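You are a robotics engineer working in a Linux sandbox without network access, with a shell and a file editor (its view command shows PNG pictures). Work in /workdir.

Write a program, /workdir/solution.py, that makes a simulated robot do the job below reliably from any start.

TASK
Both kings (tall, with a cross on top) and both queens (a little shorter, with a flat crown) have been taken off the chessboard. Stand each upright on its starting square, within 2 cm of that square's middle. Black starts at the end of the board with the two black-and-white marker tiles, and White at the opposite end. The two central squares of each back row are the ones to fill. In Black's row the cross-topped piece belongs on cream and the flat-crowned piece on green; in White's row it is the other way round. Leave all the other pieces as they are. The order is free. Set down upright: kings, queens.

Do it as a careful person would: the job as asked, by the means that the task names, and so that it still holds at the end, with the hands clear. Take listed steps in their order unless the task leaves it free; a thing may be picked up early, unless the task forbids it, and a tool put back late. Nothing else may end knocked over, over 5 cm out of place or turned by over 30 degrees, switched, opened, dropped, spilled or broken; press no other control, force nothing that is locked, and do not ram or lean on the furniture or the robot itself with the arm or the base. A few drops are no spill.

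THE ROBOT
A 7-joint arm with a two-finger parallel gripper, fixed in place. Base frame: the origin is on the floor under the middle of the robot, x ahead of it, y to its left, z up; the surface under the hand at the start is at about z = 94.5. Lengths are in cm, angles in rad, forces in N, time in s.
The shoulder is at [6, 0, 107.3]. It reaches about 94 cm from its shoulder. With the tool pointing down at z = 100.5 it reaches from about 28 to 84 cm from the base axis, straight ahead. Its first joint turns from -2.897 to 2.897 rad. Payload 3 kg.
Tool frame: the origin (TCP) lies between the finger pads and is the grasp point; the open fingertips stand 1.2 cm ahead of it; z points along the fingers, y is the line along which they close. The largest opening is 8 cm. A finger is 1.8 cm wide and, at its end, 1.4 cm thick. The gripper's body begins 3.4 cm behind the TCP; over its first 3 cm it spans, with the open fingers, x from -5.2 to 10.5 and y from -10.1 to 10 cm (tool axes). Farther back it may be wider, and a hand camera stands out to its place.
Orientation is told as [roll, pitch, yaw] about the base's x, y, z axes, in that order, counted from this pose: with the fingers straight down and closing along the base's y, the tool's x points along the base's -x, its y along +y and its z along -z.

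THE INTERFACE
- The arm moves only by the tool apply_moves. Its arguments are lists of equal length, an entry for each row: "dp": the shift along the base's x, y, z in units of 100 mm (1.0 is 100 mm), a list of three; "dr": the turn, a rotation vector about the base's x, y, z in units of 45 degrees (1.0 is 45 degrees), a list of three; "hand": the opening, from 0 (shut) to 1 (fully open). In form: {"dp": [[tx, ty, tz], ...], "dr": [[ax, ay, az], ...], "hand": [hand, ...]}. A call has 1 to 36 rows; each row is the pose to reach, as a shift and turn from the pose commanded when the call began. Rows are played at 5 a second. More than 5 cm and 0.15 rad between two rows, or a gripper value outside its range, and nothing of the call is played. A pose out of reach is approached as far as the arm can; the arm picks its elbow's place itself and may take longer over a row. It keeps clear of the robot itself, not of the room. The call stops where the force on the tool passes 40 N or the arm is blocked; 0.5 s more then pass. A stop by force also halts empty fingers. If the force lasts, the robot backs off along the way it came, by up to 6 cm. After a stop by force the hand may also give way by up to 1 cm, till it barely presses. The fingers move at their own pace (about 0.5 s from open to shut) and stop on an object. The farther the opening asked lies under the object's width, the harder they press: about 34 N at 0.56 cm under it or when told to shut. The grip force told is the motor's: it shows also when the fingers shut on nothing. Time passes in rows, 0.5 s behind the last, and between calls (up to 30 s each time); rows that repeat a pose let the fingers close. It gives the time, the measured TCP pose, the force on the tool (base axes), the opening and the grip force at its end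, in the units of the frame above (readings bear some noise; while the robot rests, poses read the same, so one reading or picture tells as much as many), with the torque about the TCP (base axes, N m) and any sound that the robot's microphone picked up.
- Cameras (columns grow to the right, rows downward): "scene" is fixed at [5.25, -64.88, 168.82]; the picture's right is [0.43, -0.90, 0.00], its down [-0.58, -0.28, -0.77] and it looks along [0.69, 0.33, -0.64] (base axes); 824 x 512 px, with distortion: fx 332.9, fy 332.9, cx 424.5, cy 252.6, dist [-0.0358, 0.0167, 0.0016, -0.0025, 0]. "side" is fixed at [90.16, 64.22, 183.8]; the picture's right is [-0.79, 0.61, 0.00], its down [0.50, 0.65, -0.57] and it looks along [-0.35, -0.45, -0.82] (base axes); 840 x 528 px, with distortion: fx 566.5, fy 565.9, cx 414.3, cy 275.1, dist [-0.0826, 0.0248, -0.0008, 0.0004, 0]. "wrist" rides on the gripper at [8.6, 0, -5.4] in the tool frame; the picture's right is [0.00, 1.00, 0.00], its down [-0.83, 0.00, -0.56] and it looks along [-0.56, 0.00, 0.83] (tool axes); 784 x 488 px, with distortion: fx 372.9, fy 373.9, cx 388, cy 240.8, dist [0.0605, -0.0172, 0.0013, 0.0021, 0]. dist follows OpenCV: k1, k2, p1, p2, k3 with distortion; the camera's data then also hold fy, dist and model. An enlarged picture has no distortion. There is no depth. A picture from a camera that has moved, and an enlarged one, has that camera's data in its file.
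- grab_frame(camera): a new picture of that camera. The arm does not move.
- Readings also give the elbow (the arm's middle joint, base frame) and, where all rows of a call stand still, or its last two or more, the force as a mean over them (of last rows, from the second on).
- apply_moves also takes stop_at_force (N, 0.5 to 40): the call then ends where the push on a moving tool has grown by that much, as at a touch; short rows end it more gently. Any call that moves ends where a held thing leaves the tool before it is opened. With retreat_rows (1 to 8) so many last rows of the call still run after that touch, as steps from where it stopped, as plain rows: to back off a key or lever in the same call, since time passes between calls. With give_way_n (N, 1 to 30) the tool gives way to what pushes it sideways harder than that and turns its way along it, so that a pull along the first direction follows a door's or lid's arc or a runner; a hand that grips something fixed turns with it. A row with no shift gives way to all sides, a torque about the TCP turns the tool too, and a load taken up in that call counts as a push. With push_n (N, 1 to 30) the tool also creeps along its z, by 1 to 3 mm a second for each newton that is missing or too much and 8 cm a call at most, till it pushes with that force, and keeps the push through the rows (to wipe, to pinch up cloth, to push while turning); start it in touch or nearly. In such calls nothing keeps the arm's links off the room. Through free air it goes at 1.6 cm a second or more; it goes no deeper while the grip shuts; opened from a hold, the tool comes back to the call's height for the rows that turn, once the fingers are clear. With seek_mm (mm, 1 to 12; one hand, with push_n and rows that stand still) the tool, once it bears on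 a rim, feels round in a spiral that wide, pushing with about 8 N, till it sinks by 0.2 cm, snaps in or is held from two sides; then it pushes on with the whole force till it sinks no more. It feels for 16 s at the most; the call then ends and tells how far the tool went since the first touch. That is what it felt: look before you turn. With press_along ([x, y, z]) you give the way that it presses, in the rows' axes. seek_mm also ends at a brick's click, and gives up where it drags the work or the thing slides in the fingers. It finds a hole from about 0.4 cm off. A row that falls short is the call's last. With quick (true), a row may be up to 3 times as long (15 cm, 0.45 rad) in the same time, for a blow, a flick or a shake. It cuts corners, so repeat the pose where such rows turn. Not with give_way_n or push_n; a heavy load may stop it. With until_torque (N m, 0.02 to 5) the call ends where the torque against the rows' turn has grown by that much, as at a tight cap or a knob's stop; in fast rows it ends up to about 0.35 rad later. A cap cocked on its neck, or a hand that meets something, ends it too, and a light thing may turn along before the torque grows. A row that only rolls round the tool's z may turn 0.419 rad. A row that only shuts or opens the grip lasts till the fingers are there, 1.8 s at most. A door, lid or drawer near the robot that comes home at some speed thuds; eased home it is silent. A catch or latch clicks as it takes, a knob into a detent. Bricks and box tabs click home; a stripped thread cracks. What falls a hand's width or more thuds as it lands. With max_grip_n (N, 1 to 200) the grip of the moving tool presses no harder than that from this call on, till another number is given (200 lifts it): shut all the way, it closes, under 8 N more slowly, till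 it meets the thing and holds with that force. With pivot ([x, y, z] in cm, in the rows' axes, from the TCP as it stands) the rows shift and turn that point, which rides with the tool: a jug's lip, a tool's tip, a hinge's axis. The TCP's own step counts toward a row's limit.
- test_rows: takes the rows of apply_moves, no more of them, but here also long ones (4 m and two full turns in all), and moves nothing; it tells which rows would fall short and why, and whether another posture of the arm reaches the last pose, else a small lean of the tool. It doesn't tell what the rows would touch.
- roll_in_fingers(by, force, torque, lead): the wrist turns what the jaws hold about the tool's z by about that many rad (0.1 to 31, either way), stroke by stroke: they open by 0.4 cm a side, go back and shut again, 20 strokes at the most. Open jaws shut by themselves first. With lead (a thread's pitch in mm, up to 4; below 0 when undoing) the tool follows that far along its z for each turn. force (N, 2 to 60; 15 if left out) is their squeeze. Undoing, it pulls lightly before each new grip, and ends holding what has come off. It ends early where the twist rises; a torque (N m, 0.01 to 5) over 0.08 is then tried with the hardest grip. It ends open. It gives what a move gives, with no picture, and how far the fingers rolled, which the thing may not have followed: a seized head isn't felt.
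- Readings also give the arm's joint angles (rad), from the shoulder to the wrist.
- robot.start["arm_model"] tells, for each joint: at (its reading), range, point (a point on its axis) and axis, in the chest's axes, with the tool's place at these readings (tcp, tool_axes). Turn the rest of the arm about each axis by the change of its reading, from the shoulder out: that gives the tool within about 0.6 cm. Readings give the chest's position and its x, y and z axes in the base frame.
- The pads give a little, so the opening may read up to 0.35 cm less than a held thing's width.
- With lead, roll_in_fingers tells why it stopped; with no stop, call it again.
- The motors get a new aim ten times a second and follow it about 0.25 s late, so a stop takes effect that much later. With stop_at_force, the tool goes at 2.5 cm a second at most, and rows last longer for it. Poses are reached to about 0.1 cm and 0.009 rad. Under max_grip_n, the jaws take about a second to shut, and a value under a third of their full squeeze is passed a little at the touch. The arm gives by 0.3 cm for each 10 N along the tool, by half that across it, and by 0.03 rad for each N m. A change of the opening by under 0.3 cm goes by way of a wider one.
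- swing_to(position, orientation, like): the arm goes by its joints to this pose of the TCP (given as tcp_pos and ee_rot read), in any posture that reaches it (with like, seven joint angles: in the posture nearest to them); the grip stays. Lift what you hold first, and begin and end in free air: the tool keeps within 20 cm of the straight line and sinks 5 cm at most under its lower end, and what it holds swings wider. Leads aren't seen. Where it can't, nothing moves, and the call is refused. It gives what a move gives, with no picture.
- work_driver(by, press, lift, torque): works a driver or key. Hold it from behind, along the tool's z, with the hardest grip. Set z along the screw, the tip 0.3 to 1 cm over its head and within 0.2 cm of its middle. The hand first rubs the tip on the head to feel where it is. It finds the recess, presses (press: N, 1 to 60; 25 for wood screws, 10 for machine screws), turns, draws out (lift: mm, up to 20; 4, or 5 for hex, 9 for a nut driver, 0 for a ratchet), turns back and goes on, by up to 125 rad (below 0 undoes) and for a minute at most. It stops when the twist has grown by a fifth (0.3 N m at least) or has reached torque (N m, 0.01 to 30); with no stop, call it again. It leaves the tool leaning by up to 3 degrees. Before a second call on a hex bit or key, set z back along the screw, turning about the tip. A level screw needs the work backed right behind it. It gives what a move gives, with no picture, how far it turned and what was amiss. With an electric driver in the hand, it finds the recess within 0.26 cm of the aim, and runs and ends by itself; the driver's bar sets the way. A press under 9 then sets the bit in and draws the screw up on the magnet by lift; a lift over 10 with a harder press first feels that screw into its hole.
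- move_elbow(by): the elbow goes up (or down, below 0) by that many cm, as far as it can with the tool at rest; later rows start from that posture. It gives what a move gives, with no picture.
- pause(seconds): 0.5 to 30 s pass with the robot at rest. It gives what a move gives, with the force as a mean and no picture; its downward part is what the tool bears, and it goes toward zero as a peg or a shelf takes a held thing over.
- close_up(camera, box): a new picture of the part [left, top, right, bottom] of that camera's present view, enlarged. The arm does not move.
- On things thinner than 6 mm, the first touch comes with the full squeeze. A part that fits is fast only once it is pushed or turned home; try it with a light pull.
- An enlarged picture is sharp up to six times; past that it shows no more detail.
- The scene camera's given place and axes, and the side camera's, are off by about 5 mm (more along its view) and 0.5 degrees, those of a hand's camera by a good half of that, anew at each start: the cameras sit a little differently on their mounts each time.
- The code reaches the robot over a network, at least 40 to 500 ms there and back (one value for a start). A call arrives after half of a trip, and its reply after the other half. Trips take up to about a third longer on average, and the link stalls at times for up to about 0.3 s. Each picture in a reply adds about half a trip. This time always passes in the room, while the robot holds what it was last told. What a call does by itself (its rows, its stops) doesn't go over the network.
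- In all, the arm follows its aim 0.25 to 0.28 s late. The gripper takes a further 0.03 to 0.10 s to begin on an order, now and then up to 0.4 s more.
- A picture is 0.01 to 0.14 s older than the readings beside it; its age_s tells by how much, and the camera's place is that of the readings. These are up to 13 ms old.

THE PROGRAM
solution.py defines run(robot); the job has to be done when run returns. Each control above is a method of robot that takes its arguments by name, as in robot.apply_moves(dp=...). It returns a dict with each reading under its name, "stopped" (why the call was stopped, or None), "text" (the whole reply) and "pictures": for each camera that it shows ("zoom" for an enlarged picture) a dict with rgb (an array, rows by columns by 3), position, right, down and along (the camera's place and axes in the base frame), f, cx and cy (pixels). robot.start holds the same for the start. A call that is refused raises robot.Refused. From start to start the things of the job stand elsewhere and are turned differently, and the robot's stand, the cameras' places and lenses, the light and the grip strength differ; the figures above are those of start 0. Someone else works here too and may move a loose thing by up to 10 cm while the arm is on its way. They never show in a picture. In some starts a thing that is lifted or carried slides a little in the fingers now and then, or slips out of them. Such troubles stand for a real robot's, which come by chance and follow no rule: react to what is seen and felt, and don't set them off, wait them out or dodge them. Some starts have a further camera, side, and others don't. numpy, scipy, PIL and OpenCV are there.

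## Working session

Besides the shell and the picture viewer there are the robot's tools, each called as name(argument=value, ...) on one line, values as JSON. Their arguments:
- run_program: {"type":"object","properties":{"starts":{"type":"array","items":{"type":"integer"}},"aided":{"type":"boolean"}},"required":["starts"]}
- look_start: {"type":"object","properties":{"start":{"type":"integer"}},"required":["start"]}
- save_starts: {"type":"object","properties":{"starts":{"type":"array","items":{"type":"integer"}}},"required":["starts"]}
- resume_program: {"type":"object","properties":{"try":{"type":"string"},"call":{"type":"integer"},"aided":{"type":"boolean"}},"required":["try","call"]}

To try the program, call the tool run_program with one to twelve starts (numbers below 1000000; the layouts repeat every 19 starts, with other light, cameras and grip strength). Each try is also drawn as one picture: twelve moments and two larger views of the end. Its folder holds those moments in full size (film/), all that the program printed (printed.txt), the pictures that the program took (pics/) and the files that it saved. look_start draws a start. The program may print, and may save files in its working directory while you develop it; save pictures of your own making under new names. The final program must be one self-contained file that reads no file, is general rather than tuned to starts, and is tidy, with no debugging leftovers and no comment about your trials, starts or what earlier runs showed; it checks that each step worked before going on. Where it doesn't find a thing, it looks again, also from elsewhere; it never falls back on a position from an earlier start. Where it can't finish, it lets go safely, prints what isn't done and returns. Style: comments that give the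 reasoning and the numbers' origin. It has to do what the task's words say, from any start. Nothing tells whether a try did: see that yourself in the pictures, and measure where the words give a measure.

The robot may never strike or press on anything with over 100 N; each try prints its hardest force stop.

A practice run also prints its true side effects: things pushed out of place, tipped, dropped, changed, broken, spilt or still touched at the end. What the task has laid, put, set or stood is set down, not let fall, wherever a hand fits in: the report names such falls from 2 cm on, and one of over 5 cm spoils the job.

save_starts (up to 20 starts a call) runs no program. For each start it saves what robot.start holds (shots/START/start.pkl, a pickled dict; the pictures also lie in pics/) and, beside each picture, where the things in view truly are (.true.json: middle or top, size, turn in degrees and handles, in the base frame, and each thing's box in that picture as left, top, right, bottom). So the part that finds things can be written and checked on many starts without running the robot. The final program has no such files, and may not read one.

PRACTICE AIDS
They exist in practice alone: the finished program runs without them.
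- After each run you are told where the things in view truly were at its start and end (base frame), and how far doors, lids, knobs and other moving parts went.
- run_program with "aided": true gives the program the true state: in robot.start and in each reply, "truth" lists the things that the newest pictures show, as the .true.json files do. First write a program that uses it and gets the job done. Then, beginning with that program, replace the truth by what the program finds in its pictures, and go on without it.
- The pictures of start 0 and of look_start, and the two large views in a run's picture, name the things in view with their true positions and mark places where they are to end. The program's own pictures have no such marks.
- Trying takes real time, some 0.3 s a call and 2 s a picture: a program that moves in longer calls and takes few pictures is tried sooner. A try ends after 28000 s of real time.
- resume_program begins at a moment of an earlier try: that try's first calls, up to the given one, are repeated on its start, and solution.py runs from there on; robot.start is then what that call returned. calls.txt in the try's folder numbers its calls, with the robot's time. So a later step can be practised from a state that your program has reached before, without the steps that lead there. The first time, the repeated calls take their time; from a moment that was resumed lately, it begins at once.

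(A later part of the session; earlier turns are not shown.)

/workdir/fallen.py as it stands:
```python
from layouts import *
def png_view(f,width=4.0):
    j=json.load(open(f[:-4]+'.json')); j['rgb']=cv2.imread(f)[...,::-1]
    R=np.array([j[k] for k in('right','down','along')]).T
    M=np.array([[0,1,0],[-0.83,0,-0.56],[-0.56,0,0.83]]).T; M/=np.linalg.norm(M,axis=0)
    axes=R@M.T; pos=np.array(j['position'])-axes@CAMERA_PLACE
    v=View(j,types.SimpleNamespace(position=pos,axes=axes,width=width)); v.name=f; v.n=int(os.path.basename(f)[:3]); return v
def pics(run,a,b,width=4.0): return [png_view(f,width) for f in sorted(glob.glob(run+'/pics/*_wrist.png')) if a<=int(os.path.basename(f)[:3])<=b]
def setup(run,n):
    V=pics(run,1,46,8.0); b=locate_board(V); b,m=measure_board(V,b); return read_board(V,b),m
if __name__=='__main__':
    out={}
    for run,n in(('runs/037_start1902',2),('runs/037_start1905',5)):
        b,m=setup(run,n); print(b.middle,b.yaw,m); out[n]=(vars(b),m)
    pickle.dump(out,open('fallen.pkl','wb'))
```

```bash
cd /workdir && grep -vE "^survey| ->$" runs/041_start1905/log.txt | cut -c1-220 | head -90
```

```text
     ! 1 apply_moves 209.6 [56.65, -60.91, 121.1] w 4.0 ['out of reach, approached as far as the arm can: row 2 (row 2: the arm is stretched; short by 2.2 cm and 0.0 rad)']
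board [70.6, -22.4, 98.1] 316.0 33 #34 t=269.8
  confirm s15 x3 LOST white king [62.4, -33.6, 98.1]  s=0.00 [true king d=[0.1, -0.6, 0.2] tilt 4]
  confirm s18 x1 white queen [59.7, -30.9, 98.1]  s=0.74 [true queen d=[-0.1, -0.0, 0.0] tilt 0]
  confirm s19 x3 LOST black king [81.5, -13.9, 98.1]  s=0.00 [true queen d=[-21.9, -17.0, -0.5] tilt 0]
  confirm s22 x3 LOST black queen [78.7, -11.2, 98.1]  s=0.00 [true queen d=[-19.1, -19.7, 0.0] tilt 0]
  examine s28 [68.5, -54.3, 94.5]  0.76 -> black queen [68.8, -54.2, 94.5]  s=0.85 [true queen d=[0.0, -0.1, 0.0] tilt 0]
  examine s36 [59.1, -45.6, 96.1] lying 0.57 -> black king [58.9, -45.6, 96.1] lying [-0.4, 0.9, -0.1] s=0.60 [true king d=[0.1, -0.1, 0.0] tilt 95]
  examine s84 [76.5, 49.6, 96.1] lying 0.44 -> white king [77.1, 49.7, 96.1] lying [0.8, 0.6, 0.2] s=0.56 [true queen d=[-21.2, -83.5, 5.2] tilt 0]
PLAN black queen 82.9 HOP [54.9, -52.8, 94.5] 72.0 [6.8, -20.0] [1.3, 1.3] 5.0s #277 t=1102.4
  taken w 1.47 [true queen d=[-0.1, 0.1, 0.0] tilt 1] #283 t=1136.9
  release at [0.0, -0.0, 0.1] w 1.47 F [-0.2, 0.3, 1.0] [true queen d=[-0.1, 0.0, -0.0] tilt 0] dq [0.03, 0.0, -0.03, 0.0, 0.02, -0.0, -0.01] q4 1.754
  hopped [true queen d=[-0.0, 0.0, -0.2] tilt 0] #287 t=1151.8
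  confirm s126 x1 black queen [54.9, -52.7, 94.5]  s=0.86 [true queen d=[0.0, -0.1, 0.0] tilt 0]
  confirm s127 x1 black king [59.0, -45.5, 96.1] lying [-0.4, 0.9, -0.1] s=0.66 [true king d=[0.0, -0.1, 0.0] tilt 95]
  confirm s128 x0 LOST white king [77.1, 49.7, 96.1] lying [0.8, 0.6, 0.2] s=0.56 [true queen d=[-21.2, -83.5, 5.2] tilt 0]
  examine s153 [76.6, 48.6, 96.1] lying 0.48 -> white king [77.1, 49.7, 96.1] lying [0.8, 0.6, 0.2] s=0.55 [true queen d=[-21.2, -83.6, 5.2] tilt 0]
PLAN black queen 71.8 -> [78.7, -11.2, 98.1] 73.5 [6.8, 0.0] [1.6, 1.4] 1.0s #489 t=1866.6
  taken w 1.4 [true queen d=[-0.0, -0.0, 0.0] tilt 0] #496 t=1890.8
  carried 8.0s off [-0.04, -0.07, -0.12] dq [-0.15, 0.01, 0.33, 0.02, -0.23, -0.0, 0.07]
  release at [-0.0, -0.1, 0.0] w 1.4 F [0.5, 0.1, -0.4] [true queen d=[0.0, -0.0, 0.0] tilt 0] dq [-0.26, 0.03, 0.4, 0.0, -0.26, 0.01, 0.12] q4 1.185
  put [true queen d=[0.1, -0.2, -0.2] tilt 0] #504 t=1916.1
  confirm s215 x1 black queen [78.8, -11.3, 98.1]  s=0.84 [true queen d=[0.0, -0.1, 0.0] tilt 0]
  confirm s216 x1 black king [58.9, -45.6, 96.1] lying [-0.4, 0.9, -0.1] s=0.65 [true king d=[0.0, -0.1, 0.0] tilt 95]
  confirm s217 x0 LOST white king [77.1, 49.7, 96.1] lying [0.8, 0.6, 0.2] s=0.55 [true queen d=[-2.0, -64.1, 5.2] tilt 0]
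  examine s297 [76.8, 47.9, 96.1] lying 0.44 -> white king [77.2, 49.6, 96.1] lying [0.8, 0.6, 0.2] s=0.54 [true queen d=[-2.1, -63.9, 5.2] tilt 0]
  examine s298 [73.5, 52.5, 96.1] lying 0.43 -> white king [82.2, 56.5, 100.1] lying [-0.6, -0.5, -0.6] s=0.55 [true queen d=[-0.3, -65.5, 5.1] tilt 0]
PLAN black king 69.9 -> [21.2, -32.9, 96.1] 36.3 [5.2, -90.0] [0.7, 1.5] 5.9s #690 t=2561.0
   MOVED 698 apply_moves 2592.8 chess king [56.9, -41.3, 95.7] -> [56.7, -41.9, 95.7] tilt 95 tcp [56.69, -41.05, 96.29] [56.75, -40.99, 96.29]
  taken w 1.7 [true king d=[0.1, -0.6, 0.0] tilt 95] #698 t=2592.8
   MOVED 699 apply_moves 2596.6 chess king [56.7, -41.9, 95.7] -> [56.8, -41.2, 114.8] tilt 95 tcp [56.75, -40.99, 96.29] [56.79, -40.3, 115.35]
   MOVED 700 swing_to 2598.3 chess king [56.8, -41.2, 114.8] -> [40.1, -38.0, 117.9] tilt 95 tcp [56.79, -40.3, 115.35] [40.44, -37.11, 118.47]
   MOVED 701 swing_to 2600.0 chess king [40.1, -38.0, 117.9] -> [25.6, -30.5, 114.7] tilt 96 tcp [40.44, -37.11, 118.47] [26.18, -29.84, 115.26]
   MOVED 703 apply_moves 2608.6 chess king [25.6, -30.5, 114.6] -> [25.2, -30.6, 96.5] tilt 95 tcp [26.18, -29.84, 115.26] [25.7, -30.07, 97.1]
   MOVED 704 apply_moves 2611.8 chess king [25.2, -30.6, 96.5] -> [25.2, -30.8, 95.7] tilt 95 tcp [25.7, -30.07, 97.1] [25.74, -30.17, 96.29]
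  release at [0.1, -0.0, 0.0] w 1.6 F [0.4, 0.5, 1.5] [true king d=[-0.5, -0.6, 1.9] tilt 95] dq [0.03, 0.0, -0.03, -0.0, -0.02, -0.0, 0.01] q4 2.798
  put [true king d=[3.9, 2.3, -4.9] tilt 95] #706 t=2617.1
  confirm s302 x1 black king [21.3, -33.6, 96.1] lying [0.8, 0.6, -0.1] s=0.79 [true king d=[-0.0, -0.0, 0.0] tilt 95]
  confirm s303 x0 LOST white king [82.2, 56.5, 100.1] lying [-0.6, -0.5, -0.6] s=0.55 [true queen d=[-0.3, -65.5, 5.1] tilt 0]
  examine s321 [74.9, 50.8, 96.1] lying 0.48 -> white king [76.9, 49.5, 96.1] lying [0.7, 0.6, 0.4] s=0.52 [true queen d=[-1.6, -63.9, 4.6] tilt 0]
PLAN black king 36.9 -> [30.0, -32.0, 94.5] 40.0 [6.7, -50.0] [0.6, 0.3] 4.8s #757 t=2812.8
  taken w 1.67 [true king d=[-0.1, -0.0, 0.0] tilt 95] #763 t=2842.9
   MOVED 764 apply_moves 2846.9 chess king [25.0, -30.6, 95.7] -> [29.5, -27.0, 116.3] tilt 95 tcp [26.56, -29.41, 96.2] [31.02, -25.84, 116.8]
   MOVED 765 swing_to 2848.6 chess king [29.5, -27.0, 116.3] -> [23.3, -22.9, 113.3] tilt 65 tcp [31.02, -25.84, 116.8] [24.7, -22.6, 114.65]
   MOVED 766 swing_to 2850.2 chess king [23.3, -22.9, 113.3] -> [25.3, -23.0, 113.1] tilt 32 tcp [24.7, -22.6, 114.65] [25.73, -23.28, 114.96]
     ! 767 swing_to 2852.4 [23.9, -32.76, 116.79] w 0.01 ['heard: thud, thud', 'stopped: the held thing left the tool; the commanded pose is now the measured one']
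   MOVED 767 swing_to 2852.4 chess king [25.3, -23.0, 113.1] -> [38.2, -20.2, 95.7] tilt 95 tcp [25.73, -23.28, 114.96] [23.9, -32.76, 116.79]
PRINT Setback: a swing ended early (the held thing left the tool; the commanded pose is now the measured one).
  release at None w 0.01 F [0.4, 0.0, 1.2] [true king d=[14.3, 12.6, -18.6] tilt 95] dq None q4 2.578
  confirm s328 x3 LOST black king [23.9, -32.8, 94.5]  s=0.82 [true king d=[14.3, 12.6, -3.6] tilt 95]
  confirm s331 x0 LOST white king [76.9, 49.5, 96.1] lying [0.7, 0.6, 0.4] s=0.52 [true queen d=[-1.6, -63.9, 4.6] tilt 0]
PLAN none #831 t=3075.7
  confirm s357 x1 white queen [59.7, -30.9, 98.1]  s=0.71 [true queen d=[-0.1, -0.0, 0.0] tilt 0]
  confirm s358 x1 black queen [78.8, -11.3, 98.1]  s=0.85 [true queen d=[0.0, -0.1, 0.0] tilt 0]
PRINT Not done: the white king wasn't found.
PRINT Not done: the black king wasn't found.
END #836 t=3093.1 359
```

```bash
cd /workdir && sed -n '48,103p' runs/037_start1905/calls.txt | awk '{printf "%s:%s:%s ",$1,$2,substr($4,1,1)}'; echo; cat > t30.py <<'EOF'
from fallen import *
tiles=[]
for v in pics('runs/037_start1905',60,165,1.7):
    if v.position[2]<124 and v.n in (67,75,82,85,87,90,94,103,110,112,115,121,129,131,152,161):
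        im=cv2.resize(rgb(v.log),(320,199),interpolation=cv2.INTER_AREA); cv2.putText(im,f'{v.n} {v.position.round()}',(3,14),0,0.5,(255,255,0),1); tiles.append(im)
tiles=(tiles+[0*tiles[0]]*16)[:16]
cv2.imwrite('tmp.png',np.vstack([np.hstack(tiles[i:i+4]) for i in range(0,16,4)])[...,::-1])
EOF
python3 t30.py
```

```text
48:98.4:g 49:102.3:s 50:102.5:g 51:110.1:s 52:112.1:a 53:112.3:g 54:115.7:a 55:116.7:a 56:119.4:a 57:122.6:a 58:125.5:s 59:125.7:g 60:131.3:a 61:134.7:a 62:136.3:a 63:139.0:a 64:140.9:s 65:141.1:g 66:143.7:s 67:143.9:g 68:146.2:s 69:146.4:g 70:149.3:s 71:151.2:s 72:151.5:g 73:155.7:s 74:157.7:a 75:157.9:g 76:161.3:a 77:162.3:a 78:164.9:a 79:168.0:a 80:170.5:s 81:172.1:s 82:172.4:g 83:178.7:a 84:182.1:a 85:183.6:a 86:186.4:a 87:188.2:s 88:188.5:g 89:190.7:s 90:191.0:g 91:193.3:s 92:193.5:g 93:198.1:s 94:200.1:s 95:202.2:s 96:204.2:a 97:204.4:g 98:207.8:a 99:210.4:a 100:214.0:a 101:214.9:s 102:216.4:a 103:220.8:s 
```

View /workdir/tmp.png

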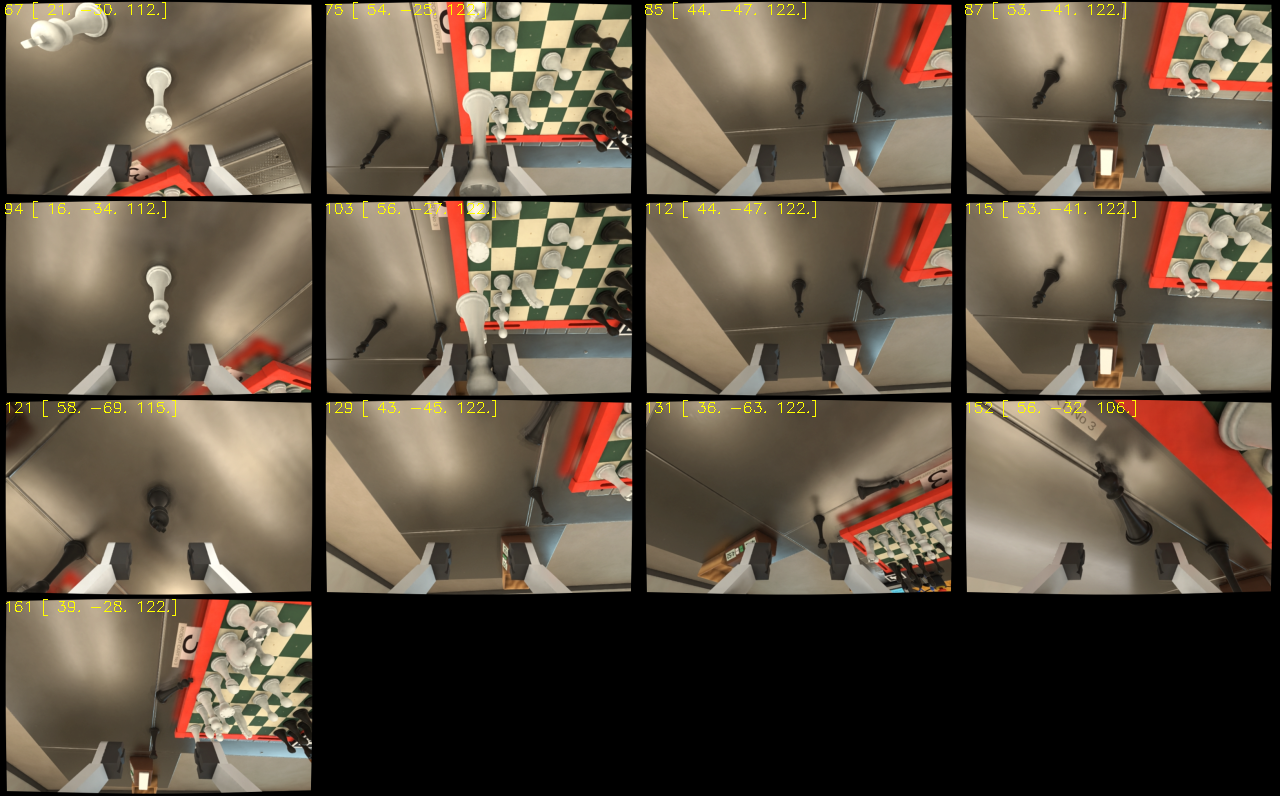

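```bash
cd /workdir && wc -l src/*.py && cat build.sh && cat src/a_head.py && cat src/f_job.py
```

```text
   47 src/a_head.py
  263 src/b_geom.py
   55 src/c_v_view.py
  151 src/c_w_board.py
  180 src/c_x_piece.py
  300 src/d_plan.py
  152 src/e_arm.py
  346 src/f_job.py
   74 src/spy.py
   22 src/x_grip.py
    6 src/x_look.py
   24 src/x_moved.py
   25 src/x_probe.py
   12 src/x_resume.py
   19 src/x_swing.py
   13 src/x_swing2.py
    6 src/x_swing3.py
   24 src/x_topple.py
   56 src/x_trial.py
   54 src/x_trial1.py
   34 src/x_watch.py
 1863 total
#!/bin/bash
cd /workdir
if [ "$1" = final ]; then cat src/[a-f]_*.py > solution.py; else cat src/[a-f]_*.py src/spy.py $2 > solution.py; fi
python3 -c "import ast;ast.parse(open('solution.py').read())" && wc -l solution.py
"""Stand both kings and both queens on their starting squares.

The hand camera finds the board and the loose pieces, a model of the whole arm picks grips and
an order that touch nothing else, and every piece is looked at before it is taken, while it is
held and after it is let go.  Lengths are in cm, in the base frame; angles are in rad unless a
name or a comment says degrees.
"""
import functools
import itertools
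from dataclasses import dataclass, field, replace

import cv2
import numpy as np
from scipy.optimize import least_squares
from scipy.spatial.transform import Rotation

UP = np.array([0.0, 0.0, 1.0])

# ---------------------------------------------------------------------------------------------
# The chess set (sizes measured in close pictures)
# ---------------------------------------------------------------------------------------------
TABLE_Z = 94.5          # from the robot's description; the board's measured height refines it
BOARD_RISE = 3.6        # playing surface above the table
SQUARE = 3.92           # pitch of the squares
FRAME = 18.2            # from the board's middle to the outside of its red frame

# Turned outlines as (height, radius).  The king's cross counts as its upright bar only.
PROFILE = {
    "king": np.array([(0, 1.5), (0.2, 1.6), (0.4, 1.56), (0.45, 1.42), (0.7, 1.4), (0.76, 1.17),
                      (2, 0.87), (3.5, 0.59), (5, 0.49), (6, 0.54), (6.25, 0.77), (6.38, 0.86),
                      (6.55, 0.77), (6.75, 0.6), (7.3, 0.78), (7.72, 0.9), (8.1, 0.73),
                      (8.4, 0.22), (9.6, 0.2)]),
    "queen": np.array([(0, 1.5), (0.2, 1.6), (0.4, 1.56), (0.45, 1.42), (0.7, 1.4), (0.76, 1.17),
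                       (2, 0.84), (3.5, 0.54), (5, 0.44), (6.3, 0.48), (6.7, 0.67), (6.82, 0.73),
                       (6.95, 0.7), (7.1, 0.66), (7.52, 0.84), (8.3, 1.11), (8.45, 1.06),
                       (8.6, 0.8)]),
}
# Balls (height, radius) that wrap a piece, for keeping clear of it.  "other" wraps any of the
# smaller pieces: the bishop is the tallest (7.9), and no head but a knight's is over 2 wide.
WRAP = {
    "king": [(0.6, 1.65), (2.2, 1.1), (3.6, 0.9), (5, 0.9), (6.4, 1.0), (7.7, 1.0), (9.05, 0.75)],
    "queen": [(0.6, 1.65), (2.2, 1.1), (3.6, 0.9), (5, 0.9), (6.4, 0.9), (7.9, 1.25)],
    "other": [(0.6, 1.55), (2.6, 1.3), (4.2, 1.2), (5.6, 1.2), (6.8, 1.15)],
}
# How far a fallen piece's foot and head may be off the table: both ends can be on the plate
# beside the board, and one can be on the board's frame.
RESTS = [ends for ends in itertools.product(np.arange(9) / 2, repeat=2) if min(ends) in (0, 1.5)]


# ---------------------------------------------------------------------------------------------
# The job
# ---------------------------------------------------------------------------------------------
ROYALS = [f"{colour} {kind}" for colour in ("white", "black") for kind in PROFILE]
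ROUNDS = 24             # a job without setbacks takes five to eight
NEAR_ENOUGH = 1.2       # from a square's middle: 2 are allowed, and pictures tell it to 0.5
# Rings of survey poses: reach, height, the camera's side (degrees from the outer side) and lean.
# The camera looks past the fingers, so two rings look outward and the last one inward.
SURVEY_RINGS = [(36, 134, 180, 0), (64, 130, 180, -5), (56, 130, 0, 0)]
# Each survey is turned by some degrees, so that it sees apart what the others had in a line.
SURVEY_TURNS = (0, 18, -18, 9, -9, 27, -27)


class Job:
    def __init__(self, robot):
        self.robot, self.arm = robot, Arm(robot)
        self.mount = np.zeros(6)    # the hand camera's error on its mount
        self.board, self.board_sure = None, False
        self.surveys, self.survey_views = 0, []
        self.pieces = {}            # by name: the pieces, as they were last seen
        self.lost = {}              # by name: those that were no longer there
        self.stands = []            # where pieces were found standing on the table
        self.targets = {}           # by name: the ways to the pieces' squares
        self.failed = []            # ways that ended in a setback
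        self.may_hop = True         # till a hop meets something that the pictures didn't show
        self.way = None             # the way that the hand has gone down, if any
        self.held = None            # the held piece, in the tool's axes
        self.origin = None          # where its foot was, and the way there

    def missing(self):
        return [name for name in ROYALS if name not in self.pieces]

    def unsure(self):
        """Whether a piece is missing, or lies with a score that clutter comes near to."""
        return self.missing() or any(not p.standing and p.score < 0.6 for p in self.pieces.values())

    def at_home(self, piece):
        return piece.standing and np.linalg.norm(piece.foot - self.board.home(piece)) < NEAR_ENOUGH

    def note(self, piece):
        self.pieces[piece.name] = piece
        self.lost.pop(piece.name, None)

    def lose(self, piece):
        self.pieces.pop(piece.name, None)
        self.lost[piece.name] = piece

    # ----- Looking ---------------------------------------------------------------------------
    def picture(self):
        view = View(self.robot.grab_frame(camera="wrist")["pictures"]["wrist"], self.arm)
        view.remount(self.mount)
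        return view

    def look(self, *wish):
        """A list with the view that comes nearest to the wish; empty if the arm can't give one."""
        pose = choose_look(*wish)
        if pose is None:
            return []
        try:
            self.arm.travel(*pose)
        except Unreachable:
            return []
        return [self.picture()]

    def look_at(self, piece, earlier):
        """A further view.  A standing piece shows its outline from the side, a lying one from
        above."""
        others = [p for p in self.pieces.values() if not piece.overlaps(p)]
        balls = np.vstack([self.board.balls()] + [p.balls() for p in others])
        targets = piece.point(np.array([[1.0], [3.5], [6.0], [8.0]]))
        rise = 48 if piece.standing else 70
        return self.look(targets, 70 * len(earlier), rise, 31, balls, earlier)

    def survey(self):
        """Views of all the table within reach, from high above."""
        arm, views = self.arm, []
        turned = SURVEY_TURNS[self.surveys % len(SURVEY_TURNS)]
        angles = np.radians(np.array([-54, -18, 18, 54]) + turned)
        self.surveys += 1
        for radius, height, side, lean in SURVEY_RINGS:
            for angle in angles if bearing(arm.position) < 0 else angles[::-1]:
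                position = np.r_[(SHOULDER + radius * heading(angle))[:2], height]
                arm.travel(position, tool_axes(angle + np.radians(side), np.radians(lean)))
                views.append(self.picture())
        self.survey_views = views
        return list(views)

    def find_board(self):
        """Measures the board and returns the views taken for that."""
        views = self.survey()
        board = locate_board(views)
        if board is None:
            raise Setback("the board isn't in sight")
        # Three close views from different sides, so that each bare square shows in one of them.
        for side, rise, distance in ((0, 62, 36), (-90, 75, 34), (180, 95, 34)):
            views += self.look([board.middle], side, rise, distance)
        fitted = measure_board(views, board)
        board = fitted and read_board(views, fitted[0])
        if board is None:
            raise Setback("the board's squares or marker tiles couldn't be made out")
        for piece in list(self.pieces.values()):
            if self.at_home(piece):     # if the board has been moved, what stood on it went along
                self.note(replace(piece, foot=board.home(piece)))
        self.board, self.board_sure, self.mount, self.targets = board, True, fitted[1], {}
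        return views

    def examine(self, guess):
        """Looks at a guess from two sides and notes the piece, if it is one.  Real pieces score
        0.54 or more; seams and grooves stay under 0.45 upright, and seldom pass 0.5 lying."""
        views = self.look_at(guess, [])
        if not views or (piece := identify(guess, views, self.board)).score < 0.35:
            return
        views += self.look_at(piece, views)
        piece = identify(piece, views, self.board)
        twin = replace(piece, kind="king" if piece.kind == "queen" else "queen")
        if not piece.standing and twin.name in self.lost and piece.name not in self.lost:
            piece = fit_resting(twin, views)    # lying, the two kinds look much alike
        rival = self.pieces.get(piece.name)
        if rival and (self.at_home(rival) or rival.score > piece.score):
            return
        if piece.score > (0.5 if piece.standing else 0.52):
            self.note(piece)
            if piece.standing:
                self.stands.append(piece.foot)

    def search(self, views):
        """Examines what the views suggest till all pieces are known: standing ones first, then
        those that lie flat, then those that rest on something."""
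        for scan, *height in ((scan_standing,), (scan_lying, 1.25), (scan_lying, 2.5)):
            if not views or not self.unsure():
                return
            for guess in scan(views, self.board, *height):
                if self.unsure() and not any(guess.overlaps(p) for p in self.pieces.values()):
                    self.examine(guess)

    def find_pieces(self, views):
        """A lost piece is sought round its last place first, then all over the table."""
        for piece, side in itertools.product(list(self.lost.values()), (0, 120, 240)):
            views += self.look([piece.foot], side, 62, 40)
        self.search(views)
        for _ in range(2):
            if self.unsure() and self.surveys < len(SURVEY_TURNS):
                self.search(self.survey())

    def confirm(self, piece):
        """Checks that the piece is where it is thought to be, and notes where exactly.  A bare
        square among other pieces may score 0.47 in one view, but not 0.42 in several."""
        views = []
        for needed in (0.52, 0.42, 0.42):
            views += self.look_at(piece, views)
            if views and (seen := fit_resting(piece, views)).score > needed:
                self.note(seen)
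                return True
        self.lose(piece)
        return False

    # ----- Handling --------------------------------------------------------------------------
    def take(self, piece, way):
        """Goes down to the piece and closes the fingers on it."""
        arm = self.arm
        arm.travel(way.path[0], way.axes[0])
        self.way, arm.opening = way, way.opening
        arm.must_move(way.path[1:2], way.axes[1:2])
        # Someone may have moved it meanwhile.  From here it scores 0.56 or more, its empty place
        # 0.32 at the most, and it is located to 0.3 cm.
        seen = fit_resting(piece, [self.picture()])
        shift = (seen.point(way.grip[0]) - piece.point(way.grip[0])) * [1, 1, 0]
        if seen.score < 0.42 or np.linalg.norm(shift) > 1.0:
            raise Setback(f"the {piece.name} isn't where it was seen")
        self.way = way = way.shifted(shift)
        touched = arm.move(way.path[1:], way.axes[1:], step=1.0, stop_at_force=4)
        if np.linalg.norm(arm.position - way.path[3]) > 0.7:
            raise Setback(f"the hand didn't get to the {piece.name} ({touched})")
        arm.settle(arm.position + 0.2 * UP if touched else way.path[3])
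        arm.set_fingers(0)
        if not arm.holding:
            raise Setback(f"the fingers missed the {piece.name}")
        # The fingers bring the piece to the middle between them.
        height, lean = way.grip[0], np.radians(way.grip[1])
        gripped = (seen.point(height) - arm.position) @ arm.axes * [1, 0, 1]
        axis = np.array([np.sin(lean), 0, -np.cos(lean)])
        self.held = replace(seen, foot=gripped - height * axis, axis=axis)
        self.origin = seen.foot, way

    def check_hold(self):
        if not self.arm.holding:
            raise Setback(f"the {self.held.name} slipped out")

    def hop(self, target):
        """Carries the piece just taken low over the table, and leaves it at the target."""
        arm, above = self.arm, self.way.path[2]
        shift = (target - self.origin[0]) * [1, 1, 0]
        stopped = arm.move([above, above + shift], step=1.0, stop_at_force=4)
        self.way = self.way.shifted((arm.aim[0] - above) * [1, 1, 0])
        self.check_hold()
        if stopped:
            self.may_hop = False
            raise Setback(f"the {self.held.name} met something ({stopped})")
        self.set_down()

    def put(self, target, way):
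        """Carries the held piece over all others, and leaves it with its foot at the target."""
        arm = self.arm
        self.rise()
        self.check_hold()
        upright = way.grip[1] == 0
        (arm.carry if upright else arm.travel)(way.path[0], way.axes[0])
        self.check_hold()
        view = self.picture()
        if self.board_sure and self.board.under(target):
            self.board_sure = board_in_place(view, self.board)
            if not self.board_sure:
                raise Setback("the board isn't where it was seen")
        held = replace(self.held, foot=arm.position + arm.axes @ self.held.foot,
                       axis=arm.axes @ self.held.axis)
        seen = fit_held(held, view, arm)
        end = target - way.axes[3] @ self.held.foot
        # If the piece hangs askew, its foot and the fingers share the error, since both have to
        # pass between the neighbours.  How far it has slid down is left to the touch.
        if seen.score > 0.45:
            end -= (seen.foot - held.foot) * [0.5, 0.5, 0]
        self.way = way = way.shifted(end - way.path[3])
        arm.settle(way.path[0])
        self.set_down(arm.move(way.path[1:3], way.axes[1:3], step=1.5, stop_at_force=4))

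    def set_down(self, stopped=None):
        """Lowers the held piece the last bit, unless that has been `stopped` already, and leaves
        it.  A stop comes 0.25 s late; at 0.4 cm/s that adds 3 N, too little to tip the piece."""
        arm, end = self.arm, self.way.path[3]
        stopped = stopped or arm.move([end - 1.2 * UP], step=0.08, stop_at_force=2)
        self.check_hold()
        # A piece that has slid in the fingers touches early, by 4 if it hangs by its very top.
        # On the board, a touch more than 2 early is rather one on a neighbour.
        early = 2 if self.board.under(end) else 4.2
        if not stopped or "force" not in stopped or np.linalg.norm(arm.position - end) > early:
            raise Setback(f"the {self.held.name} didn't come to rest ({stopped})")
        self.release()

    def release(self):
        self.arm.set_fingers(self.way.opening if self.way else OPENING)
        self.held = None
        self.rise()

    def rise(self):
        """Leaves by the way that the hand came down, if it did, up to carrying height."""
        if self.way:
            above = np.flatnonzero(self.way.path[:, 2] > self.arm.position[2] + 0.5)[::-1]
            if len(above):
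                self.arm.must_move(self.way.path[above], self.way.axes[above], step=1.5)
            self.way = None

    def recover(self):
        """After a setback: puts back what is held and brings the hand up into free air."""
        arm, board = self.arm, self.board
        if self.held and arm.holding:
            self.put(*self.origin)
        elif self.held:
            # It has slipped out, and may stand under the hand.
            foot = np.r_[arm.position[:2], board.table_z + BOARD_RISE * board.under(arm.position)]
            piece = replace(self.held, foot=foot, axis=UP)
            self.lose(piece)
            self.release()
            self.confirm(piece)
        elif self.way:
            self.release()

    def let_go(self):
        """The last resort: lowers what is held where it is till it touches, and leaves it."""
        arm, top = self.arm, self.arm.position
        arm.move([np.r_[top[:2], TABLE_Z]], step=0.3, stop_at_force=3)
        arm.set_fingers(OPENING)
        arm.move([top + 6 * UP])

    # ----- The whole -------------------------------------------------------------------------
    def plan(self):
        """The next piece, as it is and as it is to rest, and the ways to take and to put it."""
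        board = self.board
        # A lost piece may still be there unseen, so its place is kept clear of too.
        pieces = [*self.pieces.values(), *self.lost.values()]
        sources = {p: Ways(p, board) for p in self.pieces.values() if not self.at_home(p)}
        for piece in sources:
            if piece.name not in self.targets:
                placed = replace(piece, foot=board.home(piece), axis=UP)
                self.targets[piece.name] = Ways(placed, board)
        targets = {p: self.targets[p.name] for p in sources}
        for piece in choose_order(sources, targets, pieces, board):
            others = [p for p in pieces if p is not piece]
            takes, puts = (ways[piece].best(others, self.failed) for ways in (sources, targets))
            spots, clutter = free_spots(piece, others, board, self.stands, self.survey_views)
            spots = [(spot, hop and self.may_hop) for spot, hop in spots]
            plan = choose_transfer(piece, takes, puts, others, board, spots, clutter)
            if plan:
                return piece, *plan
        return None

    def step(self):
        """Looks, and moves one piece.  Returns whether another round is called for."""
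        views = [] if self.board_sure else self.find_board()
        for piece in list(self.pieces.values()):
            if not self.at_home(piece):
                self.confirm(piece)
        self.find_pieces(views)
        plan = self.plan()
        if plan is None:
            # The last look: a piece may have been disturbed after it was set down.
            placed = [p for p in self.pieces.values() if self.at_home(p)]
            return not all([self.confirm(p) and self.at_home(self.pieces[p.name]) for p in placed])
        piece, goal, take, put = plan
        try:
            self.take(piece, take)
            if put:
                self.put(goal.foot, put)
            else:
                self.hop(goal.foot)
        except Setback:
            self.failed += [take, put] if self.held and put else [take]
            raise
        self.note(goal)
        if self.at_home(goal):
            self.confirm(goal)
        return True

    def work(self):
        arm = self.arm
        # 130 is well above all things; the first swing begins from there.
        arm.move([np.r_[arm.position[:2], max(arm.position[2], 130)]], step=4)
        for round_ in range(ROUNDS + 1):
            try:
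                self.recover()
                if round_ == ROUNDS or not self.step():
                    break
            except Setback as setback:
                print(f"Setback: {setback}.")
        if arm.holding:
            self.let_go()
        for name in ROYALS:
            if name not in self.pieces:
                print(f"Not done: the {name} wasn't found.")
            elif not self.at_home(self.pieces[name]):
                print(f"Not done: the {name} isn't on its square.")


def run(robot):
    Job(robot).work()
```

```bash
cd /workdir && cat src/d_plan.py
```

```text
# ---------------------------------------------------------------------------------------------
# Planning
# ---------------------------------------------------------------------------------------------
# The fingers' opening: on the table 0.9 to each side of the widest head, and between the pieces
# on the board just 0.55 to each side of the piece's own.
OPENING, NARROW_OPENING = 4.0, {"king": 2.9, "queen": 3.3}
CARRY_RISE = BOARD_RISE + 12.0  # a carried foot above the table: 2.3 over a king on the board
HOP_RISE = 0.8                  # the same for a hop, a short move over bare table
ENOUGH_ROOM = 1.5               # more than this is no safer: the hand is placed to about 0.2
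REGRIP_COST = 0.3               # what a second grip must gain, in cm of room
# A grip is the pads' height along the piece and the hand's lean (degrees) from its axis.  At the
# lowest heights the pads hold the collar, the head's flare rests on their upper edge, and the
# hand's body (3.4 behind them) just clears the tallest piece.
GRIP_HEIGHTS = {"king": (6.7, 7.2, 7.9), "queen": (6.8, 7.2, 7.95)}
# Leaning adds reach, but the pads' edge then slopes and the head can slide off it.  So a piece
# is carried to the board upright where that can be done, if need be after a hop.
LEANS = (-20, -10, 0, 10, 20, 25, 30, 35, 40, 45, 50, 55, 60)
LEAN_COST = 0.6
# A square just out of an upright hand's reach is got at by tipping hand and piece together, by
# so many degrees with the foot 10 over the square; each degree adds 0.55 of reach.  Lower down
# the arm reaches farther, which takes 0.7 degrees a cm off again: at most 5 are left at the end.
TIPS, TIP_HEIGHT = (0, 3, 6, 9, 12), 10.0
# A lying piece is taken by its stem or under its head and stood up with the hand nearly level.
# Between -50 and 70 degrees the hand would touch the table at the taking.  The last grips
# can't stand it up, but get at it in more places; past 115 the hand would touch its foot.
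RAISING_GRIPS = [*itertools.product((5.2, 6.7), (70, 75, 80, 85)), (6.7, -50)]
LYING_GRIPS = RAISING_GRIPS + [(5.2, 95), (5.2, 115), (5.2, -90), (5.2, -60)]
# The hand may come to it askew by so many degrees: the closing pads turn it into line.  For that
# they open wider: at 45 degrees the stem and the pads' own width take up 3.5.
SKEWS, WIDE_OPENING = (-45, -25, 0, 25, 45), 5.0


@dataclass
class Way:
    """One way for the hand to come to a piece.  Its path has four stops: at carrying height,
    just above the pieces' tops, nearly there, and at the grip."""
    grip: tuple
    opening: float
    path: np.ndarray
    axes: np.ndarray    # the tool's axes at each stop
    worth: float        # its room in cm, less what speaks against it

    def shifted(self, by):
        return replace(self, path=self.path + by)


def hand_poses(piece, board, grips):
    """For the grips on this piece from all sides: the grips, the sides that the camera faces,
    the hand's leans from the vertical, the places of the pads, the skews and the tips."""
    if piece.standing:
        grips = grips or itertools.product(GRIP_HEIGHTS[piece.kind], LEANS)
        # A hand that leans far can only point away from the robot.
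        grid = np.array([(height, lean, side, tip) for height, lean in grips
                         for side in (range(-180, 180, 15) if lean < 20 else range(-48, 49, 8))
                         for tip in (TIPS if lean == 0 and board.under(piece.foot) else [0])])
        lean, side, tip = np.radians(grid[:, 1:].T)
        return grid[:, :2], bearing(piece.foot) + side, lean, piece.point(grid[:, :1]), 0 * tip, tip
    grid = np.array([(*grip, skew) for grip in grips or LYING_GRIPS for skew in SKEWS], float)
    side = np.sign(grid[:, 1])      # 1 where the camera is over the head, -1 over the foot
    # The fingertips go about 1 past the axis, but stay 0.3 over the table.
    at = piece.point(grid[:, :1])
    at[:, 2] = np.maximum(at[:, 2] + 0.4, board.table_z + 1.75)
    lean, skew = np.radians(grid[:, 1:].T)
    return (grid[:, :2], piece.direction + np.pi * (side < 0) + skew,
            lean - side * np.arccos(piece.axis[2]), at, skew, 0 * skew)


class Ways:
    """All ways that the arm can reach for a piece where it is, or where it is to be.  With `hop`
    they also have to carry it by that shift and leave it there."""

    def __init__(self, piece, board, grips=None, hop=None):
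        grips, facing, lean, at, skew, tip = hand_poses(piece, board, grips)
        on_board, outward = piece.standing and board.under(piece.foot), heading(bearing(piece.foot))
        self.opening = (NARROW_OPENING[piece.kind] if on_board else
                        OPENING if piece.standing else WIDE_OPENING)
        # Between the pieces on the board the foot goes straight up.  On the table a leaning hand
        # also draws back as it rises, since the arm reaches less far up there; a tipped one
        # draws back at the top, to where it can be upright.
        back = heading(facing) * np.sin(lean)[:, None] * (0 if on_board else 8)
        top = (board.table_z + CARRY_RISE + grips[:, :1] - at[:, 2:]) * UP
        shifts = np.stack(np.broadcast_arrays(
            top - back - 36 * tip[:, None] * outward,
            np.where(tip > 0, TIP_HEIGHT, 5.5)[:, None] * UP - 0.4 * back, HOP_RISE * UP, 0), 1)
        if hop is not None:
            between = shifts[:, 2:3] + np.linspace(0, 1, 6)[1:-1, None] * hop
            shifts = np.concatenate([shifts, between, shifts[:, ::-1] + hop], 1)
        below = TIP_HEIGHT - shifts[..., 2]
        tilts = np.maximum(tip[:, None] - np.radians(0.7) * below, 0) * (below >= 0)
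        tipping = turn(tilts.reshape(-1, 1) * np.cross(outward, UP)).reshape(*tilts.shape, 3, 3)
        feet, self.stops = piece.foot + shifts, shifts.shape[1]
        path = feet + (tipping @ (at - piece.foot)[:, None, :, None])[..., 0]
        axes = tipping @ tool_axes(facing, lean)[:, None]
        joints, found = solve_arm(path, axes)
        keep = found.reshape(-1, self.stops).all(1)
        self.grips, self.feet = grips[keep], feet[keep]
        self.path, self.axes = path[keep, :4], axes[keep, :4]
        joints = joints.reshape(-1, self.stops, 7)[keep]
        self.joints = joints.reshape(-1, 7)
        # At a lying piece the fingertips have to come near the table, so less room will do.
        self.fixed_room = self.least(np.minimum(
            room_from_ground(self.joints, self.opening, board) * (1 if piece.standing else 4),
            room_from_balls(self.joints, self.opening, board.balls())))
        # What speaks against a way, in cm of room: a leaning, skewed or tipped hand, more so if
        # that makes the pads' edge slope, a high grip, a stretched elbow, and a wrist turned far
        # from the middle of its range.
        self.cost = ((0.6 * np.abs(lean) + LEAN_COST * on_board * (lean != 0) + np.abs(skew)
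                      + tip + 2 * tip * np.abs(heading(facing) @ outward))[keep]
                     + 1.5 * np.maximum(self.grips[:, 0] - GRIP_HEIGHTS[piece.kind][0], 0)
                     + np.maximum(0.8 - joints[:, :, 3].min(1), 0)
                     + 0.04 * np.abs(joints[:, 3, 6] + 0.8))
        self.rooms = {}

    def least(self, gaps):
        """For each way, the least of the gaps at its stops."""
        return gaps.reshape(-1, self.stops).min(1)

    def room_from(self, other):
        """Each way's least gap from another king or queen."""
        key = (other.kind, *other.foot, *other.axis)
        if key not in self.rooms:
            balls = other.balls()
            gaps = self.least(room_from_balls(self.joints, self.opening, balls))
            # The held piece's foot travels the path too.  It is 1.6 wide, but needs 1 less of
            # room than the hand, since neighbours on the board stand as close as that.
            feet = np.concatenate([self.feet, (self.feet[:, 1:] + self.feet[:, :-1]) / 2], 1)
            passing = np.linalg.norm(feet[:, :, None] + 0.6 * UP - balls[:, :3], axis=-1)
            self.rooms[key] = np.minimum(gaps, (passing - balls[:, 3]).min((1, 2)) - 0.6)
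        return self.rooms[key]

    def best(self, others, failed=(), clutter=()):
        """For each grip its best way, with these kings and queens about.  Ways like one that
        has failed count for less, so that a new attempt differs; so do ways that pass through
        the `clutter`, balls where something may be."""
        room = np.min([self.fixed_room] + [self.room_from(other) for other in others], 0)
        worth = np.minimum(room, ENOUGH_ROOM) + 0.03 * np.minimum(room, 5) - self.cost
        worth += np.minimum(self.least(room_from_balls(self.joints, self.opening, clutter)), 0)
        for way in failed:
            worth -= 0.3 * ((np.linalg.norm(self.path[:, 3] - way.path[3], axis=1) < 1.5)
                            & (np.linalg.norm(self.axes[:, 3] - way.axes[3], axis=(1, 2)) < 0.5))
        best = {}
        for i in np.argsort(-worth):
            if room[i] > 0:
                grip = tuple(self.grips[i])
                best.setdefault(grip, Way(grip, self.opening, self.path[i], self.axes[i], worth[i]))
        return best


def top_worth(ways):
    return max((way.worth for way in ways.values()), default=-np.inf)


def best_pair(takes, puts):
    """The worth and the ways of the best transfer.  Both ways have the same grip, so the piece
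    arrives upright; the worse of the two counts, and their sum settles ties."""
    pairs = [(takes[grip], puts[grip]) for grip in takes if grip in puts]
    worths = [min(a.worth, b.worth) + 0.01 * (a.worth + b.worth) for a, b in pairs]
    return (max(worths), *pairs[np.argmax(worths)]) if pairs else (-np.inf, None, None)


def choose_order(sources, targets, pieces, board):
    """The pieces that have ways in `sources`, in the order whose tightest steps are roomiest."""
    at_home = {p: replace(p, foot=board.home(p), axis=UP) for p in sources}

    @functools.cache
    def tightness(piece, done):
        others = [at_home[p] if p in done else p for p in pieces if p is not piece]
        return sum(np.exp(-2 * max(top_worth(ways[piece].best(others)), -5))
                   for ways in (sources, targets))

    def cost(order):
        # Among orders that are as good, near pieces go first and so leave the arm's way.
        return sum(tightness(p, frozenset(order[:i])) - 1e-4 * i * reach(p.foot)
                   for i, p in enumerate(order))

    return min(itertools.permutations(sources), key=cost)


def looks_bare(points, views):
    """For each point, whether a view shows no edges within 4 cm of it.  A thing that is there
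    shows some in every view; so does, for points on the table, a seam or the board's plate."""
    disc = np.vstack([r * heading(np.arange(24) * np.pi / 12) for r in np.arange(0.5, 4.1, 0.25)])
    bare = np.zeros(points.shape[:-1], bool)
    for view in views:
        edges, seen = view.sample(view.edges, points.reshape(-1, 1, 3) + disc)
        smooth = (np.linalg.norm(edges, axis=-1) > 0.3).mean(1) < 0.03
        bare |= (seen.all(1) & smooth).reshape(bare.shape)
    return bare


def free_spots(piece, others, board, stands, views):
    """Spots on the table where a piece may be put down for a new grip, each with whether it can
    hop there: one for each distance from the robot, hops and near spots first.  Also balls over
    the rest of the table, 8 high, for the clock and the tray are up to 6.5."""
    middle = piece.point(4.3) * [1, 1, 0] + board.table_z * UP
    radii = np.arange(24, 100, 4)[:, None]
    spots = SHOULDER + radii[..., None] * heading(bearing(middle) + np.arange(-12, 13) * 4 / radii)
    spots[..., 2] = board.table_z
    bare, raised = looks_bare(spots, views), spots + 5.5 * UP

    def near(places, distance):
        offsets = spots[..., None, :2] - np.reshape(places, (-1, 3))[:, :2]
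        return (np.linalg.norm(offsets, axis=-1) < distance).any(-1)

    # Near where pieces have been, the edges were their own; those that are there now are known.
    taken = [other.point(4.3) for other in others]
    known = near([middle, *stands], 8)
    blocked = spots[~(bare | known) | near(taken, 4)]
    clutter = raised[~(bare | known | looks_bare(raised, views))]
    ways = middle + np.linspace(0, 1, 12)[:, None] * (spots - middle)[..., None, :]
    hop = np.array([(np.linalg.norm(ring[..., None, :] - blocked, axis=-1) > 2.9).all((1, 2))
                    for ring in ways]) & (board.distance(ways).min(-1) > 3)
    # The table is sure to be there between the board and the `stands` where pieces were found.
    sure = np.vstack([middle, *stands, *board.to_base(*(FRAME * CORNERS[::2, :2].T))])
    hull = cv2.convexHull(sure[:, :2].astype(np.float32))
    outside = np.array([[max(-cv2.pointPolygonTest(hull, spot[:2].tolist(), True), 0)
                         for spot in ring] for ring in spots])
    free = (bare & (outside < 7) & (board.distance(spots) > 8) & ~near(taken, 10) & ~near(middle, 5)
            & (radii >= 36) & (radii <= 72))        # there an upright hand reaches with ease
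    cost = 0.1 * outside + 0.02 * np.linalg.norm(spots - middle, axis=-1) - hop
    best = [at for at in enumerate(np.where(free, cost, np.inf).argmin(1)) if free[at]]
    return ([(spots[at], hop[at]) for at in sorted(best, key=lambda at: cost[at])],
            np.c_[clutter, np.full(len(clutter), 2.5)])


def favourites(ways):
    return sorted(ways, key=lambda grip: -ways[grip].worth)[:13]


def regrips(piece, takes, puts, others, board, spots, clutter):
    """Transfers to the spots, for a new grip there: the worth of each with what follows it, the
    piece as it will rest, and the ways to take it and to put it (None for a hop)."""
    for spot, hop in spots:
        there = replace(piece, foot=spot, axis=UP)
        onward = best_pair(Ways(there, board, favourites(puts)).best(others), puts)[0]
        if hop and piece.standing:
            hops = Ways(piece, board, favourites(takes), spot - piece.foot).best(others)
            worth, take, _ = best_pair(hops, hops)
            yield min(worth, onward), there, take, None
        # To stand a piece up, the forearm comes down to 2 to 11 cm over the table.
        low = () if piece.standing else clutter
        rests = Ways(there, board, favourites(takes)).best(others, clutter=low)
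        worth, take, put = best_pair(takes, rests)
        yield min(worth, onward) - LEAN_COST / 2, there, take, put
    # A lying piece may also be laid down again, if it is clearly easier to stand up from there.
    here = top_worth({grip: takes[grip] for grip in RAISING_GRIPS if grip in takes})
    for (spot, _), quarter in itertools.product([] if piece.standing else spots, range(4)):
        there = piece.laid(spot, bearing(spot) + quarter * np.pi / 2, board)
        onward = top_worth(Ways(there, board, RAISING_GRIPS).best(others))
        if onward > here + 2 * REGRIP_COST:
            worth, take, put = best_pair(takes, Ways(there, board, favourites(takes)).best(others))
            yield min(worth, onward) - 2 * REGRIP_COST, there, take, put


def choose_transfer(piece, takes, puts, others, board, spots, clutter):
    """The piece as it is to rest next, with the ways to take it and to put it there: on its
    square, or on a spot if two grips do clearly better than one.  None if there is no way."""
    if not takes or not puts:
        return None
    worth, take, put = best_pair(takes, puts)
    plan = take and (replace(piece, foot=board.home(piece), axis=UP), take, put)
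    enough = min(top_worth(takes), top_worth(puts)) - REGRIP_COST - 0.1
    options = regrips(piece, takes, puts, others, board, spots, clutter)
    while worth < enough and (option := next(options, None)):
        if option[0] - REGRIP_COST > worth:
            worth, plan = option[0] - REGRIP_COST, option[1:]
    return plan


# The hand camera's place in the tool's axes, and how far it looks aside from the fingers.
CAMERA_PLACE = np.array([8.6, 0.0, -5.4])
CAMERA_ASIDE = np.radians(34)
SAFE_HEIGHT = 22        # above the table: well over the tallest thing on it, a box of 16 cm


def choose_look(targets, side, rise, distance, balls=np.zeros((0, 4)), earlier=()):
    """The tool pose that shows the hand camera the target points, or None.  It comes as near as
    it can to the wished side (degrees; 0 is from the robot), rise and distance while it stays
    high, keeps the balls out of the line of sight and differs from the `earlier` views."""
    target = np.mean(targets, 0)
    grid = np.array(list(itertools.product(np.radians(np.arange(-180, 180, 15)),
                                           np.radians([-20, -10, 0, 10, 20]), (0, 5, 10, 15))))
    sides = bearing(target) + np.radians(180 + side) + grid[:, 0]
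    rises = np.radians(rise) + grid[:, 1]
    sight = np.cos(rises)[:, None] * heading(sides) + np.sin(rises)[:, None] * UP
    axes = tool_axes(sides, rises + CAMERA_ASIDE - np.pi / 2)
    positions = target + (distance + grid[:, 2:]) * sight - axes @ CAMERA_PLACE
    joints, found = solve_arm(positions, axes)
    cost = np.abs(grid) @ [0.5, 2.0, 0.05] + np.maximum(0.8 - joints[:, 3], 0)
    for point in targets:
        offsets = balls[:, :3] - point
        aside = np.linalg.norm(np.cross(sight[:, None], offsets), axis=-1) - balls[:, 3]
        cost += 2 * ((aside < 0.6) & (sight @ offsets.T > 0)).any(1) / len(targets)
    for view in earlier:
        cost += 3 * (sight @ unit(view.position - target) > np.cos(np.radians(30)))
    cost[~found | (lowest(joints) < SAFE_HEIGHT)] = np.inf
    best = np.argmin(cost)
    return (positions[best], axes[best]) if np.isfinite(cost[best]) else None
```

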